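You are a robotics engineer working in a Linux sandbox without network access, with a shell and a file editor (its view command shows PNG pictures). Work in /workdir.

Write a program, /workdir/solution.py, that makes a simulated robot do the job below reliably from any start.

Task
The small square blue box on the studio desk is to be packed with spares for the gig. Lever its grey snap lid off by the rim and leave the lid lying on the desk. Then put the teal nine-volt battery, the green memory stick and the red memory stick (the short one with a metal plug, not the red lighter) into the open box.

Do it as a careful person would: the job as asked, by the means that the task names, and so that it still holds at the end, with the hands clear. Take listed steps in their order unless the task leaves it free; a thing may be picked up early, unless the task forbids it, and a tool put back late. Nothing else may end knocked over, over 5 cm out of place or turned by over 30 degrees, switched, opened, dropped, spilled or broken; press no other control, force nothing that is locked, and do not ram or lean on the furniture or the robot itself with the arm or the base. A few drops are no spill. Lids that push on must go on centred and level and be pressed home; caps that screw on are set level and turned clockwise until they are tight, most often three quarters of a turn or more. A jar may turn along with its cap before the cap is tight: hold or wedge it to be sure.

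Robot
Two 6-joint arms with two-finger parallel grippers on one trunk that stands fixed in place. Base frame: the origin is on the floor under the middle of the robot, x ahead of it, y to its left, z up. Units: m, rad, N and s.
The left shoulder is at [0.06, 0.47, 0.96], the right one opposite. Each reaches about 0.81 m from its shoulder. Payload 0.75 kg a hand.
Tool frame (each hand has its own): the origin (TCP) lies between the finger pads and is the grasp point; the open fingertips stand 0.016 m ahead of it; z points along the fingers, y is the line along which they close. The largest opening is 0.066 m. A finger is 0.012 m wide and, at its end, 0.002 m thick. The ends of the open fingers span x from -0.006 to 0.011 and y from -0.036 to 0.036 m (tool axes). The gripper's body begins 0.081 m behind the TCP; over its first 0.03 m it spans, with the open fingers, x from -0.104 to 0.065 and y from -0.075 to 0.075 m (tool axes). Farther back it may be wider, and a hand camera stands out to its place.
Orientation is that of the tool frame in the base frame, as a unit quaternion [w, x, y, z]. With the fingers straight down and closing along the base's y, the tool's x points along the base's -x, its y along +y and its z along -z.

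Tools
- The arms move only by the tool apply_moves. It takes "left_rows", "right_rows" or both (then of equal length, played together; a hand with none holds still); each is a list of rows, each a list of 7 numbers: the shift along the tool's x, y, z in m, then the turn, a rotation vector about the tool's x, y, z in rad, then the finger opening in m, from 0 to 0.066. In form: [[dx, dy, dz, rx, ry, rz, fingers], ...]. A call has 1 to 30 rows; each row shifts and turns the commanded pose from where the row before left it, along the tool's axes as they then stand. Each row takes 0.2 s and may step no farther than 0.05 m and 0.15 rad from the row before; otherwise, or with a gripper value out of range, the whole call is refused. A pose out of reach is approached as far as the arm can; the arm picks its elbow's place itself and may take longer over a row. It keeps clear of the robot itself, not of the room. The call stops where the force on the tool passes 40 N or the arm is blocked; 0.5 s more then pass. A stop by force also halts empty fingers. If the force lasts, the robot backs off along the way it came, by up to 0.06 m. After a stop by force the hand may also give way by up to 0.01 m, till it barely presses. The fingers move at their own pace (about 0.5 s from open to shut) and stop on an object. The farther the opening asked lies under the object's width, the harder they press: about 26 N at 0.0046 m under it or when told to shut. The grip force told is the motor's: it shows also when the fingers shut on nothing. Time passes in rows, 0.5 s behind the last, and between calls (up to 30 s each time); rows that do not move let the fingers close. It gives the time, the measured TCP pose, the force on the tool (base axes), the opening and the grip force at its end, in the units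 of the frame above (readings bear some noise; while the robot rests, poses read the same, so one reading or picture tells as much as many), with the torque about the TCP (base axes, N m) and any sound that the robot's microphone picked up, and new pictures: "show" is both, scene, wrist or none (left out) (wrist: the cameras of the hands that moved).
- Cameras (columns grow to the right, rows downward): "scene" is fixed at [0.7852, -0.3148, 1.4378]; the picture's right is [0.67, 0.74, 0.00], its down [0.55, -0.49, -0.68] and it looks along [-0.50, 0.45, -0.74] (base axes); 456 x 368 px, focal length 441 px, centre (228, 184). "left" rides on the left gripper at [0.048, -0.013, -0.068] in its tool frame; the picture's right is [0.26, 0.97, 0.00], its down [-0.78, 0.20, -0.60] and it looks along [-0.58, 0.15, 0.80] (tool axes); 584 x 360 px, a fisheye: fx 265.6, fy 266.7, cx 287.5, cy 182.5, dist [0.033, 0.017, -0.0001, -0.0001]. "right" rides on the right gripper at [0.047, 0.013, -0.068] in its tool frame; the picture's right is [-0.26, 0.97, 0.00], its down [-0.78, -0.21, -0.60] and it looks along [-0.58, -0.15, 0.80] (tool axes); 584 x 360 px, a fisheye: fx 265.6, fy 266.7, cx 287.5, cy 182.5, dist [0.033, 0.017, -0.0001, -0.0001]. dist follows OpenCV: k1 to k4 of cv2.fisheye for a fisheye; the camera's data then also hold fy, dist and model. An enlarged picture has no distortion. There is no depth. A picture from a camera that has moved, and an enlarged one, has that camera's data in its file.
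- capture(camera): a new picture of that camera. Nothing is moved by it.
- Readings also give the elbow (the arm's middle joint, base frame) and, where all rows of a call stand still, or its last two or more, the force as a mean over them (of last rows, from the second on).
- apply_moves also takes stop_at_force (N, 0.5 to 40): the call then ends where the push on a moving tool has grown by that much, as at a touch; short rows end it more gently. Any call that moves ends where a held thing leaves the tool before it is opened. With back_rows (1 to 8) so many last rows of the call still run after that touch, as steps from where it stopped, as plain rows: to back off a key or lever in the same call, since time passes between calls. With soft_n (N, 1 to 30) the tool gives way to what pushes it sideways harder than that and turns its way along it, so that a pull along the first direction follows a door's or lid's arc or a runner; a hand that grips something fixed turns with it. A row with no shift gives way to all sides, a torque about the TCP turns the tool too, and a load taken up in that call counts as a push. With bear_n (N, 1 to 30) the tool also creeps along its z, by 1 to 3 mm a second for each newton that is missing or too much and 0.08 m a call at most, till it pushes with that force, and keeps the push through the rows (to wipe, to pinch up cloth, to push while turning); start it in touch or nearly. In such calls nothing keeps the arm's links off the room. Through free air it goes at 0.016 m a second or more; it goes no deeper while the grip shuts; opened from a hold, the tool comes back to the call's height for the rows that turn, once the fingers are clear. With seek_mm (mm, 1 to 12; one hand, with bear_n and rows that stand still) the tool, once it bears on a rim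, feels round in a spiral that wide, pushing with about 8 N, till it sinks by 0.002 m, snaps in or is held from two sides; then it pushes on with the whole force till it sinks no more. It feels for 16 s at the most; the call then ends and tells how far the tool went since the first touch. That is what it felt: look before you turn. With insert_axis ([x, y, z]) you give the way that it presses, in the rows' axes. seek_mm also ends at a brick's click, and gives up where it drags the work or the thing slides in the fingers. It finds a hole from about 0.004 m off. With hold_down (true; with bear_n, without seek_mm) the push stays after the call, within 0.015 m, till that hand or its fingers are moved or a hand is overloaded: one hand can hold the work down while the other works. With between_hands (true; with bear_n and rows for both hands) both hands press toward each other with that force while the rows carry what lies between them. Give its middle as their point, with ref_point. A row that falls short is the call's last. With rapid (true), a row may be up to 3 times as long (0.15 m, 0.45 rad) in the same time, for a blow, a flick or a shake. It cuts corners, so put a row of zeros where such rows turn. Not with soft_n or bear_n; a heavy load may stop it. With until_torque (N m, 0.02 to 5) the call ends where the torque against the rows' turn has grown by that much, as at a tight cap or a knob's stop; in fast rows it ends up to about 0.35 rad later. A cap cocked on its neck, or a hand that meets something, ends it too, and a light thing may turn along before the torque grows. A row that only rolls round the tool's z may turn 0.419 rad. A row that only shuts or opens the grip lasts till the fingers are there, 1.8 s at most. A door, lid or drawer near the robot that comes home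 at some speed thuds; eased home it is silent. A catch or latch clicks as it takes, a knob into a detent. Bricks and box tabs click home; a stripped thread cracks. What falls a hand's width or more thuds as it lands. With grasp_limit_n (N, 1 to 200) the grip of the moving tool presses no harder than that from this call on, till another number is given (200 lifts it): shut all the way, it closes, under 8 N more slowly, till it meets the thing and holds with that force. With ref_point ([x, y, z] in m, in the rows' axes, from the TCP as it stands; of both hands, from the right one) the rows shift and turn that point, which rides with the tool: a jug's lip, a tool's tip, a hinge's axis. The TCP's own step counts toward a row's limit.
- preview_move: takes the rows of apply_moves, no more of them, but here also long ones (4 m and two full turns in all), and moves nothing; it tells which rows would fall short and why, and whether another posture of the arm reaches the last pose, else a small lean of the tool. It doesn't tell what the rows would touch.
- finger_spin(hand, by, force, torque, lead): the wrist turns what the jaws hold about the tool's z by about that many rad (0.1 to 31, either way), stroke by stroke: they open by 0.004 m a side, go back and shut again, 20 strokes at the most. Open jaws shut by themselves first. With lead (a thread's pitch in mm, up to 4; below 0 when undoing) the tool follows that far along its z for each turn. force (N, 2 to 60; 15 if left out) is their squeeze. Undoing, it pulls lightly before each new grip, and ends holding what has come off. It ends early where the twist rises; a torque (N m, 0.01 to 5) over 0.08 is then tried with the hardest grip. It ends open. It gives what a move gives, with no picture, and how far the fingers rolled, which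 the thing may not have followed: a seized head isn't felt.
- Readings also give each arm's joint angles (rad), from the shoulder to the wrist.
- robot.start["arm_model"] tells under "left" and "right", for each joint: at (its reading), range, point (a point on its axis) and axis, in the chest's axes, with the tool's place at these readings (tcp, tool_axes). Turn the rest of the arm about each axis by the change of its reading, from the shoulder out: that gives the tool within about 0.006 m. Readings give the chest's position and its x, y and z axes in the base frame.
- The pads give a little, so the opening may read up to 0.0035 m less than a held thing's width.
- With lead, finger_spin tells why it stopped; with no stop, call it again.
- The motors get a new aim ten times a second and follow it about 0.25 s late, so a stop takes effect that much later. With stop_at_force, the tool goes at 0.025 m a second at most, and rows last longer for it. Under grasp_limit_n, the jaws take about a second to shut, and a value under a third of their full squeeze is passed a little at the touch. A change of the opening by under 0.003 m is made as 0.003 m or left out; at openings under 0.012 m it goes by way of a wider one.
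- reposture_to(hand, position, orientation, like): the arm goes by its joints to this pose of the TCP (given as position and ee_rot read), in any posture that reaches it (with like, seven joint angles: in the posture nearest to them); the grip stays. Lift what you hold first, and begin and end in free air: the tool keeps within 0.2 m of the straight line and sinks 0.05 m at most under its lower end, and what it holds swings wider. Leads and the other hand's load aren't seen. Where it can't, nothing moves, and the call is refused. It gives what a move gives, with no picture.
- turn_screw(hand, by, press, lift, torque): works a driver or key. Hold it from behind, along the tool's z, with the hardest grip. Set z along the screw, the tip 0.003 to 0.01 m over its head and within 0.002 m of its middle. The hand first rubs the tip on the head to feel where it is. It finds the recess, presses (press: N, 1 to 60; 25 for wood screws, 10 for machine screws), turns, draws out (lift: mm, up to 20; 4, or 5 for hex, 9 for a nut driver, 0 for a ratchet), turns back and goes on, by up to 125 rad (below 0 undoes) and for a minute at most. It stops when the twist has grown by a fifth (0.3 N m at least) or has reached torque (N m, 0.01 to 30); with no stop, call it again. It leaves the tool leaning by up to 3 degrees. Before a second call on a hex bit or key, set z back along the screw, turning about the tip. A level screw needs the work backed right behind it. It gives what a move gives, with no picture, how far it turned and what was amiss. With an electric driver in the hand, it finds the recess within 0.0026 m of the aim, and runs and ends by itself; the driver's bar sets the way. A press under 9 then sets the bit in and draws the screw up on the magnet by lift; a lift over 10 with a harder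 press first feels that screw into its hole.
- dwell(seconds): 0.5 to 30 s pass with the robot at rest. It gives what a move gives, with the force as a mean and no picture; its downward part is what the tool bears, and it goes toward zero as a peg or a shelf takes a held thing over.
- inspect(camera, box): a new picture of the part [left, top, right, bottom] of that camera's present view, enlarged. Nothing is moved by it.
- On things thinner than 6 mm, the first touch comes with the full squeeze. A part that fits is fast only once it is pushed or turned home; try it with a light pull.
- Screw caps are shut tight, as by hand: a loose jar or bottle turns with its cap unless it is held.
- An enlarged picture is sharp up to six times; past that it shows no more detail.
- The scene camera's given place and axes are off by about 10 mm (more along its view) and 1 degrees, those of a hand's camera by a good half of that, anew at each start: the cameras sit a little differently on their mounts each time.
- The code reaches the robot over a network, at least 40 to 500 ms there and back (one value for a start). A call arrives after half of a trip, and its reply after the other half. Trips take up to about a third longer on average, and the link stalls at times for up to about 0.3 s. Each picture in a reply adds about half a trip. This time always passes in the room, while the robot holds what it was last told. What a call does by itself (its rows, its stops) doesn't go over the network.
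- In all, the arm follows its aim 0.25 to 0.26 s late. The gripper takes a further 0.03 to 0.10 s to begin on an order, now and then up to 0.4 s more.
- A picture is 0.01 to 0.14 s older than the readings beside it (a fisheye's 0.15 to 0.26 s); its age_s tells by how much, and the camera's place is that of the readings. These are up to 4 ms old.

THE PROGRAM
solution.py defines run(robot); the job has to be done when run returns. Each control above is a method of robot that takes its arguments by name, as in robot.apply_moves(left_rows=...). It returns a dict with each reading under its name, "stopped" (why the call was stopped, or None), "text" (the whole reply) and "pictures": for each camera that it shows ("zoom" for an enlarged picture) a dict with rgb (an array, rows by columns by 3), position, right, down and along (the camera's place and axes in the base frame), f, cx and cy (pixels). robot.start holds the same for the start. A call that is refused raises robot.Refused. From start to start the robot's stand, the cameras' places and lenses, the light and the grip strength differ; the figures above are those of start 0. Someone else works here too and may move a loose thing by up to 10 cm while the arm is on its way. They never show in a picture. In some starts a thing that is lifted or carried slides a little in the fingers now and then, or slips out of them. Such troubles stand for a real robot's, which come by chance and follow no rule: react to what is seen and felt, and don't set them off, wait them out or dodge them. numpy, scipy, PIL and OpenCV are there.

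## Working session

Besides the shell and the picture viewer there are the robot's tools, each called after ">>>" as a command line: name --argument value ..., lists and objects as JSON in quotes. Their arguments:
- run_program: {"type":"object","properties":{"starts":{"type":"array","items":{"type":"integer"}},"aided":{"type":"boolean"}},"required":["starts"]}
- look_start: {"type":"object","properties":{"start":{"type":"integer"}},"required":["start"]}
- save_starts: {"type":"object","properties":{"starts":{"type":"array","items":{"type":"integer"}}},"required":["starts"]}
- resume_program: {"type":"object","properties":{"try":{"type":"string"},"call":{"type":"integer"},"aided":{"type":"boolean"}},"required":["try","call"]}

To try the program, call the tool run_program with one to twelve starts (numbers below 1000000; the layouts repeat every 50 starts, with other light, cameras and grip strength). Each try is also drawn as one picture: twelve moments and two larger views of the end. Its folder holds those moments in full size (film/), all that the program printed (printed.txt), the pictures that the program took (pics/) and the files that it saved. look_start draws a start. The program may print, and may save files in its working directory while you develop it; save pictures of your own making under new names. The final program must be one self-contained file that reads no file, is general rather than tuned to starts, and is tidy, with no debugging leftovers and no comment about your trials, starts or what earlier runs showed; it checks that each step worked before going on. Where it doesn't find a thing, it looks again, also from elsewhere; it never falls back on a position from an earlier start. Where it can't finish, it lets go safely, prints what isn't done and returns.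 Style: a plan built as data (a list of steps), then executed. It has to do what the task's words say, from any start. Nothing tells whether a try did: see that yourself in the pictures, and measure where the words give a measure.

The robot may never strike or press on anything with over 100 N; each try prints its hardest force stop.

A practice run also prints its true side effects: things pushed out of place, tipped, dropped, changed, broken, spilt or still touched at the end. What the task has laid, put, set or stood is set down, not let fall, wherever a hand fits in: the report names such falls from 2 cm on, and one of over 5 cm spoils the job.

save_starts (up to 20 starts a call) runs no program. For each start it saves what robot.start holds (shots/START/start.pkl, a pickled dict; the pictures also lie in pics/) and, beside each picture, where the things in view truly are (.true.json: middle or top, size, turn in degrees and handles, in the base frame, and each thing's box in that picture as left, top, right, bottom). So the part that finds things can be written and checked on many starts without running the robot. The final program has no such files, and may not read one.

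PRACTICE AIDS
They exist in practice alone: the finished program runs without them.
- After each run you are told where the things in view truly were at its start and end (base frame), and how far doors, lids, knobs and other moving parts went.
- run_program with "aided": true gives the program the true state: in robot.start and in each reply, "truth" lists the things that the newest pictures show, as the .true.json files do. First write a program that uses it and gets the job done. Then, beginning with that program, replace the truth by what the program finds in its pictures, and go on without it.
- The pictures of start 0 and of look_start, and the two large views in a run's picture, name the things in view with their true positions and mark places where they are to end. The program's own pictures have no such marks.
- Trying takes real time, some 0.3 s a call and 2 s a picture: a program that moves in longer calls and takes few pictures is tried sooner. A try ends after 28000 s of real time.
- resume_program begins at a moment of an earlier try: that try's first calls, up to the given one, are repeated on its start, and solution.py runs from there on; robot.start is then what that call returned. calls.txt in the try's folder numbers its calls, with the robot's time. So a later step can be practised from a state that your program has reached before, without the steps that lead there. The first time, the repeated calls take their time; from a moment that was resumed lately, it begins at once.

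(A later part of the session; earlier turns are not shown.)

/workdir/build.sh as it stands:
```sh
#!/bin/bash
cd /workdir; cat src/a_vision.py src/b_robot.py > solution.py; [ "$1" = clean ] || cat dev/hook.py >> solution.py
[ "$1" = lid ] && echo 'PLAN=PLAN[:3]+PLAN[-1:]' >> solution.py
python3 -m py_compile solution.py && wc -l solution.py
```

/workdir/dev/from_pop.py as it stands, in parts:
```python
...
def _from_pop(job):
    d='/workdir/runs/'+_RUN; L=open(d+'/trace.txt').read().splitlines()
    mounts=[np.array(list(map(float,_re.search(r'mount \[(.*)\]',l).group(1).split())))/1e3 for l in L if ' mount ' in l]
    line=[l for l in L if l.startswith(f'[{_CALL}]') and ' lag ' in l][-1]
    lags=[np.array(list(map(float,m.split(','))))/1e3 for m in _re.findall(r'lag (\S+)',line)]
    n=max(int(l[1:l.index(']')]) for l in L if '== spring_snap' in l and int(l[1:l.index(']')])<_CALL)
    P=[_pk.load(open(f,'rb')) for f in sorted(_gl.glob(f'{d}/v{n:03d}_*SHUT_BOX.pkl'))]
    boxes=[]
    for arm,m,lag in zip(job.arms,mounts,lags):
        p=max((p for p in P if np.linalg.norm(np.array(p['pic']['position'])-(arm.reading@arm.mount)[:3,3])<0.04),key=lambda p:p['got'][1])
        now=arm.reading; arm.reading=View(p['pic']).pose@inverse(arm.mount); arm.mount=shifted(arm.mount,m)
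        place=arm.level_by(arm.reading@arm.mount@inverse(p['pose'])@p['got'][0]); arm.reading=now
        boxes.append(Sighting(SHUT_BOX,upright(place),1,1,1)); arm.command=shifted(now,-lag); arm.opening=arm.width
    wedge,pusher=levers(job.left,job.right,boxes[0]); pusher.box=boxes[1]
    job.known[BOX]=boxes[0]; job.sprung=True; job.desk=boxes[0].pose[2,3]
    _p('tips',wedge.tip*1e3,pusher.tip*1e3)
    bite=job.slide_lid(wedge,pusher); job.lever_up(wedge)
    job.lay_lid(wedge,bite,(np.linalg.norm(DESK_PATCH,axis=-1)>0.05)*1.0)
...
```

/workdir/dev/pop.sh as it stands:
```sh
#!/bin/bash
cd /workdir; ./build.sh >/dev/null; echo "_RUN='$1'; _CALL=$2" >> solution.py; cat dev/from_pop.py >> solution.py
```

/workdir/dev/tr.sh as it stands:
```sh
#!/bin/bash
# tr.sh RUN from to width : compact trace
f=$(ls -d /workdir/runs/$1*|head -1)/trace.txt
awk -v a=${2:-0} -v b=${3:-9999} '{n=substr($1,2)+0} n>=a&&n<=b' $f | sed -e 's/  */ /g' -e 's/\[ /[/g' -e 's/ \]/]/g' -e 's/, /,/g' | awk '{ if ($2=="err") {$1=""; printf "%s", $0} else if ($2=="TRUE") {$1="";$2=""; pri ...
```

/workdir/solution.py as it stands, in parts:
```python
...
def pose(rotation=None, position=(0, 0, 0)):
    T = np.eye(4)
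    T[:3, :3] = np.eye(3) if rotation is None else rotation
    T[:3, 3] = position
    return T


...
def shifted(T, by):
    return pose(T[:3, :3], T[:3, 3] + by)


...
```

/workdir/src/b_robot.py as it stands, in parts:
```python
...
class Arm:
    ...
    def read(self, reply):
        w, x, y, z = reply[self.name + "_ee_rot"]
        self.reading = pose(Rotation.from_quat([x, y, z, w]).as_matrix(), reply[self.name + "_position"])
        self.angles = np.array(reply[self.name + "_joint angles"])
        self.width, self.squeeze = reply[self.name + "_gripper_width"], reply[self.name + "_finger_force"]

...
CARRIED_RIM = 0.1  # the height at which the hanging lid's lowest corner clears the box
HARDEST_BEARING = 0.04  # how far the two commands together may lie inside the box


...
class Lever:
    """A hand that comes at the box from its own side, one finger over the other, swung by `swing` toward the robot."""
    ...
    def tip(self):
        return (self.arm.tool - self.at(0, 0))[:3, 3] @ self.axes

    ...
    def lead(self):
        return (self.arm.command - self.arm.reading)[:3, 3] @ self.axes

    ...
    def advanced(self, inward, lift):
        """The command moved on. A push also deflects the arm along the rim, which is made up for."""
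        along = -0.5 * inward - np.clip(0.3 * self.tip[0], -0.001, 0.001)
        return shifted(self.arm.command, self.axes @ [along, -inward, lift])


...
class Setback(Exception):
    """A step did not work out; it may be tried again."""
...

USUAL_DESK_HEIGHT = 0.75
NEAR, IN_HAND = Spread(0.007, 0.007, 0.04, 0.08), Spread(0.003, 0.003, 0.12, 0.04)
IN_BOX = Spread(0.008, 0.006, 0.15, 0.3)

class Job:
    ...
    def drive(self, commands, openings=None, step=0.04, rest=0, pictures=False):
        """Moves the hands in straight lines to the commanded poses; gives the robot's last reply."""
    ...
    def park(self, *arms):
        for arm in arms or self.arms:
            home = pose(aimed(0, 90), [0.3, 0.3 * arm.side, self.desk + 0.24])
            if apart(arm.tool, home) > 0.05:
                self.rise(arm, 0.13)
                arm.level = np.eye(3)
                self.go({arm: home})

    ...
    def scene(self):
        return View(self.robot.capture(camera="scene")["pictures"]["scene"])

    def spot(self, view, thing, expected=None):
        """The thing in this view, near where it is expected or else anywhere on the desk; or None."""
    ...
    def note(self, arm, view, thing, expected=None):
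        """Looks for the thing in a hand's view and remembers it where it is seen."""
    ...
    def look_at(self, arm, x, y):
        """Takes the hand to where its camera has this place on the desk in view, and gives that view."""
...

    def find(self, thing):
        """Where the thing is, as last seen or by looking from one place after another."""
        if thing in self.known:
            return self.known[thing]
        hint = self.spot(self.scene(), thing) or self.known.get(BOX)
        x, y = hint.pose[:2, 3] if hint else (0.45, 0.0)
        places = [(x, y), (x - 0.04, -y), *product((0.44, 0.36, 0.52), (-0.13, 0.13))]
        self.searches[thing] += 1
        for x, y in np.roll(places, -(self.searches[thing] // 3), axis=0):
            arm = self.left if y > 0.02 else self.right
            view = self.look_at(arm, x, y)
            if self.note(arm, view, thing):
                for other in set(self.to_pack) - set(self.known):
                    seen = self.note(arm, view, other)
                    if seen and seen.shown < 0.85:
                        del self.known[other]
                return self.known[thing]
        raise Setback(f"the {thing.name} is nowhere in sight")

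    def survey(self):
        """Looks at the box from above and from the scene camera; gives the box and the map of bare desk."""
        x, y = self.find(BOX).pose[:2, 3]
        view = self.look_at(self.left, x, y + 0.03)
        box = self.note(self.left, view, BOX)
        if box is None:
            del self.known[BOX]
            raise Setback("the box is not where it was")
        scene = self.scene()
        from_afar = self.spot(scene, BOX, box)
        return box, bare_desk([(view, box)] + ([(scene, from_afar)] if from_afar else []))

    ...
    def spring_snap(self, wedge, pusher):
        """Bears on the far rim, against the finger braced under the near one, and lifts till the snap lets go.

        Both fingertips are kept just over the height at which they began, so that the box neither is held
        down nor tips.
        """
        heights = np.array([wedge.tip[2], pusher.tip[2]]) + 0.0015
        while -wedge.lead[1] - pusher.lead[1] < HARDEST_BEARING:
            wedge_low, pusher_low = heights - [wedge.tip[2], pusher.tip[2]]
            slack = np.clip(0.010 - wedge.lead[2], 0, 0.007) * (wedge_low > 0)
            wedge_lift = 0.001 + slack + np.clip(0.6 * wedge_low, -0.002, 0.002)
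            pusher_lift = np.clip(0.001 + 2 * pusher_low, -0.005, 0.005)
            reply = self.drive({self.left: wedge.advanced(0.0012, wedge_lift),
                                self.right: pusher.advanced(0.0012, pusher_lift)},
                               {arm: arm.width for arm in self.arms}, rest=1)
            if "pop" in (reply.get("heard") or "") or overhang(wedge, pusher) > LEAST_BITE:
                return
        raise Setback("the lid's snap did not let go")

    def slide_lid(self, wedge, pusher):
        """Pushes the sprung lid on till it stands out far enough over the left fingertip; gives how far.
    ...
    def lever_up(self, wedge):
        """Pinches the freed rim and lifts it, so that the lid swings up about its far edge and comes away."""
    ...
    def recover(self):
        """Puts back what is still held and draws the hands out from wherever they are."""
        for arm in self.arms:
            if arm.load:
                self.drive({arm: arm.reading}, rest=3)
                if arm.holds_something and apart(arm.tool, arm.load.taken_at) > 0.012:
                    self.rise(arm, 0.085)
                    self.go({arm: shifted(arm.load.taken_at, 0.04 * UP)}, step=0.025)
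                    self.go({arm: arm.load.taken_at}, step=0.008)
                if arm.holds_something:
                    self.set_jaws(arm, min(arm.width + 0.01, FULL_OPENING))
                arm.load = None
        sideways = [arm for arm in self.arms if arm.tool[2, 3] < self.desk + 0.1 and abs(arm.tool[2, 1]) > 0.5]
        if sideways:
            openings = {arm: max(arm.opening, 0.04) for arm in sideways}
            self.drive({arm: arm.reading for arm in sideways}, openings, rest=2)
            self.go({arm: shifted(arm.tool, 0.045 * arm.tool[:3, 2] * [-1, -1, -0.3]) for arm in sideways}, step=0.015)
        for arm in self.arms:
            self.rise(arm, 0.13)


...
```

```bash
cd /workdir && cp src/b_robot.py dev/b_robot_076.py && python3 - <<'E'
p='src/b_robot.py'; s=open(p).read()
old=s[s.index("        Both fingertips are kept just over the height"):s.index("            if \"pop\" in")]
new='''        Both fingertips are kept just over the height at which they began, so that the box neither is held
        down nor tips. Beyond a firm bearing, the far rim is raised further before it is borne on harder.
        """
        heights = np.array([wedge.tip[2], pusher.tip[2]]) + 0.0015
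        for _ in range(28):
            wedge_low, pusher_low = heights - [wedge.tip[2], pusher.tip[2]]
            bearing = -wedge.lead[1] - pusher.lead[1]
            inward = 0.0012 * (bearing < (FIRM_BEARING if pusher_low > 0 else HARDEST_BEARING))
            heights[1] += 0.001 * (bearing > FIRM_BEARING and pusher_low < 0.001)
            slack = np.clip(0.010 - wedge.lead[2], 0, 0.007) * (wedge_low > 0)
            wedge_lift = 0.001 + slack + np.clip(0.6 * wedge_low, -0.002, 0.002)
            drop = np.clip(pusher.lead[2] - pusher_low - 0.003, 0, 0.005)
            pusher_lift = np.clip(0.001 + 2 * pusher_low, -drop, 0.005)
            reply = self.drive({self.left: wedge.advanced(inward, wedge_lift),
                                self.right: pusher.advanced(inward, pusher_lift)},
                               {arm: arm.width for arm in self.arms}, rest=1)
'''
s=s.replace(old,new)
s=s.replace('''HARDEST_BEARING = 0.04  # how far the two commands together may lie inside the box
''','''FIRM_BEARING, HARDEST_BEARING = 0.024, 0.036  # how far the two commands together lie inside the box
HARDEST_LIFT = 0.036  # how far a command may lie over its fingertip
''')
s=s.replace('''        return shifted(self.arm.command, self.axes @ [along, -inward, lift])''','''        return shifted(self.arm.command, self.axes @ [along, -inward, min(lift, HARDEST_LIFT - self.lead[2])])''')

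old=s[s.index("    def find(self, thing):"):s.index("    def survey(self):")]
new='''    def look_for(self, thing, x, y):
        """Looks at this place for the thing; with it, notes the spares that are in full view."""
        arm = self.left if y > 0.02 else self.right
        view = self.look_at(arm, x, y)
        found = self.note(arm, view, thing)
        for other in set(self.to_pack) - set(self.known) if found else ():
            seen = self.note(arm, view, other)
            if seen and seen.shown < FULL_VIEW:
                del self.known[other]
        return found

    def find(self, thing):
        """Where the thing is, as last seen or by looking from one place after another."""
        if thing in self.known:
            return self.known[thing]
        self.park()
        hint = self.spot(self.scene(), thing)
        places = ([hint.pose[:2, 3]] if hint else []) + list(product((0.54, 0.44, 0.62, 0.36), (-0.09, 0.09)))
        self.searches[thing] += 1
        for place in np.roll(places, -(self.searches[thing] // 3), axis=0):
            seen = self.look_for(thing, *place)
            if seen and seen.shown < FULL_VIEW:
                seen = self.look_for(thing, *seen.pose[:2, 3]) or seen
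            if seen:
                return seen
        raise Setback(f"the {thing.name} is nowhere in sight")

'''
s=s.replace(old,new)
s=s.replace('''USUAL_DESK_HEIGHT = 0.75
''','''USUAL_DESK_HEIGHT = 0.75
FULL_VIEW = 0.85  # with less of a thing in sight, its distance is misjudged
''')
s=s.replace('''            openings = {arm: max(arm.opening, 0.04) for arm in sideways}
            self.drive({arm: arm.reading for arm in sideways}, openings, rest=2)
''','''            self.drive({arm: arm.reading for arm in sideways}, {self.left: max(self.left.opening, 0.04)}, rest=2)
''')
open(p,'w').write(s)
t=open('dev/from_pop.py').read()
t=t.replace("    bite=job.slide_lid(wedge,pusher); job.lever_up(wedge)","""    _first=[0.005]; _tip=Lever.tip.fget
    Lever.tip=property(lambda s:_tip(s)-([0,0,_first.pop()] if s is wedge and _first else 0))
    job.spring_snap(wedge,pusher)
    bite=job.slide_lid(wedge,pusher); job.lever_up(wedge)""")
open('dev/from_bear.py','w').write(t)
E
./build.sh >/dev/null; echo "_RUN='076_start51'; _CALL=22" >> solution.py; cat dev/from_bear.py >> solution.py; python3 -m py_compile solution.py; grep -n "^\[22\]" runs/076_start51/trace.txt; sed -n 20,24p runs/076_start51/calls.txt
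```

```text
60:[22]       TRUE box [494, 133, 771] y-88 t0 | lid [494, 133, 803] y-88 t0
61:[22]    l 478,159,804 lag -1,11,-18 w45.7 f2 F12 r 488,92,818 lag 11,-11,0 w18.7 f2 F15
20 43.9 s apply_moves
21 45.2 s apply_moves
22 46.6 s apply_moves
23 47.9 s apply_moves
24 49.3 s apply_moves
```

>>> resume_program --try "076_start51" --call 22 --aided true

```text
start 51: the program ran to its end; ended at 82 s after 21 calls; force stops 0; side effects: none; picture: runs/077_start51/film.png
truly, at the start (base frame, m): ear plug box middle [0.49, 0.13, 0.771], turned -90.0 degrees; nine volt battery middle [0.53, -0.09, 0.792], turned -90.0 degrees; memory stick middle [0.476, -0.03, 0.787], turned -90.0 degrees; memory stick middle [0.566, -0.02, 0.787], turned -90.0 degrees; ear plug box lid middle [0.49, 0.13, 0.803], turned -90.0 degrees; white adapter lead middle [0.565, 0.077, 0.759]; usb plug middle [0.566, 0.07, 0.754], turned 80.0 degrees; video adapter middle [0.62, 0.165, 0.755], turned 76.0 degrees; laptop lid middle [0.526, -0.141, 0.78], turned to -0.0 degrees (shut 0.0, open 103.0); laptop middle [0.533, -0.141, 0.761], turned -86.0 degrees; jack plug middle [0.622, 0.056, 0.754], turned 13.0 degrees; loose usb cable middle [0.66, 0.181, 0.755]; usb plug middle [0.677, 0.315, 0.754], turned -62.0 degrees; usb plug middle [0.674, 0.031, 0.754], turned 38.0 degrees
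truly, at the end (base frame, m): ear plug box middle [0.488, 0.12, 0.771], turned -97.0 degrees; nine volt battery middle [0.53, -0.09, 0.792], turned -90.0 degrees; memory stick middle [0.476, -0.03, 0.787], turned -90.0 degrees; memory stick middle [0.566, -0.02, 0.787], turned -90.0 degrees; ear plug box lid middle [0.492, 0.245, 0.761], turned -106.0 degrees; usb plug middle [0.677, 0.315, 0.754], turned -62.0 degrees; white adapter lead middle [0.565, 0.077, 0.759]; usb plug middle [0.566, 0.07, 0.754], turned 80.0 degrees; video adapter middle [0.62, 0.165, 0.755], turned 76.0 degrees; loose usb cable middle [0.66, 0.181, 0.755]; jack plug middle [0.622, 0.056, 0.754], turned 13.0 degrees; laptop lid middle [0.526, -0.141, 0.78], turned to -0.0 degrees (shut 0.0, open 103.0); laptop middle [0.533, -0.141, 0.761], turned -86.0 degrees; usb plug middle [0.674, 0.031, 0.754], turned 38.0 degrees; loose audio cable middle [0.752, 0.158, 0.763]; loose usb cable middle [0.753, 0.131, 0.758]
truly, parts that move: laptop lid turns from 0 (shut) to 103 (open) degrees: -0 at the start, -0 to -0 on the way, -0 at the end; kick fader slides from 0 (shut) to 80 (open) mm: -0 at the start, -0 to -0 on the way, -0 at the end; first f key turns from 0 (shut) to 4 (open) degrees: -0 at the start, -0 to -0 on the way, -0 at the end; first g key turns from 0 (shut) to 4 (open) degrees: -0 at the start, -0 to -0 on the way, -0 at the end; first g sharp key turns from 0 (shut) to 6 (open) degrees: -0 at the start, -0 to -0 on the way, -0 at the end; first a sharp key turns from 0 (shut) to 6 (open) degrees: -0 at the start, -0 to -0 on the way, -0 at the end; second c key turns from 0 (shut) to 4 (open) degrees: -0 at the start, -0 to -0 on the way, -0 at the end; second c sharp key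 turns from 0 (shut) to 6 (open) degrees: -0 at the start, -0 to -0 on the way, -0 at the end
Done.
```

```bash
cd /workdir && dev/tr.sh 077_start51 0 40 220 | grep -v -e wide -e near
```

```text
[0] tips [-3.7 35.5 32.7] [3.4 38.4 50.6]
[0] == spring_snap 
  T  box [495,133,771] y-89 t0 | battery [530,-90,792] y-90 t0 | stick [476,-30,787] y-90 t0 | stick [566,-20,787] y-90 t0 | lid [495,133,803] y-89 t0
[1] l 479,159,806 lag -0,12,-16 w46.0 f3 F11 r 488,92,818 lag 13,-12,-4 w18.7 f3 F10
  T  box [495,132,771] y-89 t0 | lid [495,132,803] y-89 t0
[2] l 480,159,806 lag -1,12,-14 w46.0 f2 F14 r 488,92,818 lag 14,-12,-8 w18.7 f2 F17
  T  box [495,132,771] y-90 t0 | lid [495,132,803] y-90 t0
[3] l 482,158,808 lag 1,11,-12 w46.0 f3 F15 r 488,91,818 lag 15,-13,-12 w18.7 f3 F22
  T  box [494,131,771] y-91 t0 | lid [494,131,803] y-91 t0
[4] l 482,158,808 lag 1,11,-10 w45.7 f2 F13 r 486,91,819 lag 13,-13,-15 w18.7 f2 F23
  T  box [493,131,771] y-93 t0 | lid [493,131,803] y-93 t0
[5] l 482,158,808 lag 2,11,-9 w45.7 f2 F15 r 484,91,819 lag 12,-13,-18 w18.7 f2 F23
  T  box [492,130,771] y-95 t0 | lid [492,130,803] y-95 t0
[6] l 483,157,809 lag 2,11,-8 w45.7 f2 F13 r 482,91,819 lag 10,-13,-23 w19.0 f3 F19
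  T  box [491,130,771] y-97 t1 | lid [491,130,804] y-97 t1
[7] l 484,157,809 lag 3,10,-6 w45.7 f2 F13 r 480,91,820 lag 7,-13,-26 w19.0 f3 F11
[8] HEARD pop None
  T  box [489,122,771] y-96 t0 | lid [489,135,806] y-101 t5
[8] l 480,149,811 lag 0,3,-4 w45.0 f0 F3 r 471,98,820 lag -3,-6,-28 w18.0 f0 F9
[8] == slide_lid 
[8] == lever_up 
  T  box [489,121,771] y-96 t0 | lid [490,136,810] y-101 t8
[9] r 469,100,843 lag -3,-5,-27 w18.0 f0 F9 err -2,2,3
  T  box [488,121,771] y-96 t0 | lid [488,135,805] y-104 t6
[10] r 454,64,916 lag 1,-1,-18 w18.0 f0 F25 err 2,-3,-1
  T  box [489,117,771] y-95 t0 | lid [487,128,806] y-104 t10
[11] l 480,148,811 lag 0,2,-3 w34.0 f0 F8
  T  box [489,116,771] y-96 t0 | lid [488,126,808] y-106 t17
[12] l 481,147,813 lag 2,1,-1 w25.0 f30 F2
  T  box [488,120,771] y-97 t0 | lid [486,124,853] y-108 t28
[13] l 481,146,864 lag -3,1,-14 w20.5 f30 F18 err -0,-1,0
[13] == lay_lid 
  T  lid [488,240,849] y-108 t28
[14] l 485,261,860 lag -1,-1,-13 w20.5 f30 F17 err -3,0,-3
  T  lid [492,239,780] y-109 t29
[15] l 488,259,794 lag 2,-0,1 w20.5 f30 F10 err 1,-1,-1
  T  lid [491,241,776] y-108 t27
[16] l 488,259,792 lag 3,-1,-0 w30.5 f0 F14
  T  lid [492,244,766] y-106 t8
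[17] l 489,258,776 lag 7,-2,9 w44.5 f0 F15 err 1,-2,1
  T  lid [492,245,761] y-106 t0
[18] l 494,306,776 lag -2,-7,-8 w45.0 f0 F8 err 5,-4,1
[19] l 493,331,795 lag 0,-3,-14 w45.5 f0 F12 err 3,1,-5
[19] cpu 0.20897919999999998
```

```bash
cd /workdir && ./build.sh
```

```text
1438 solution.py
```

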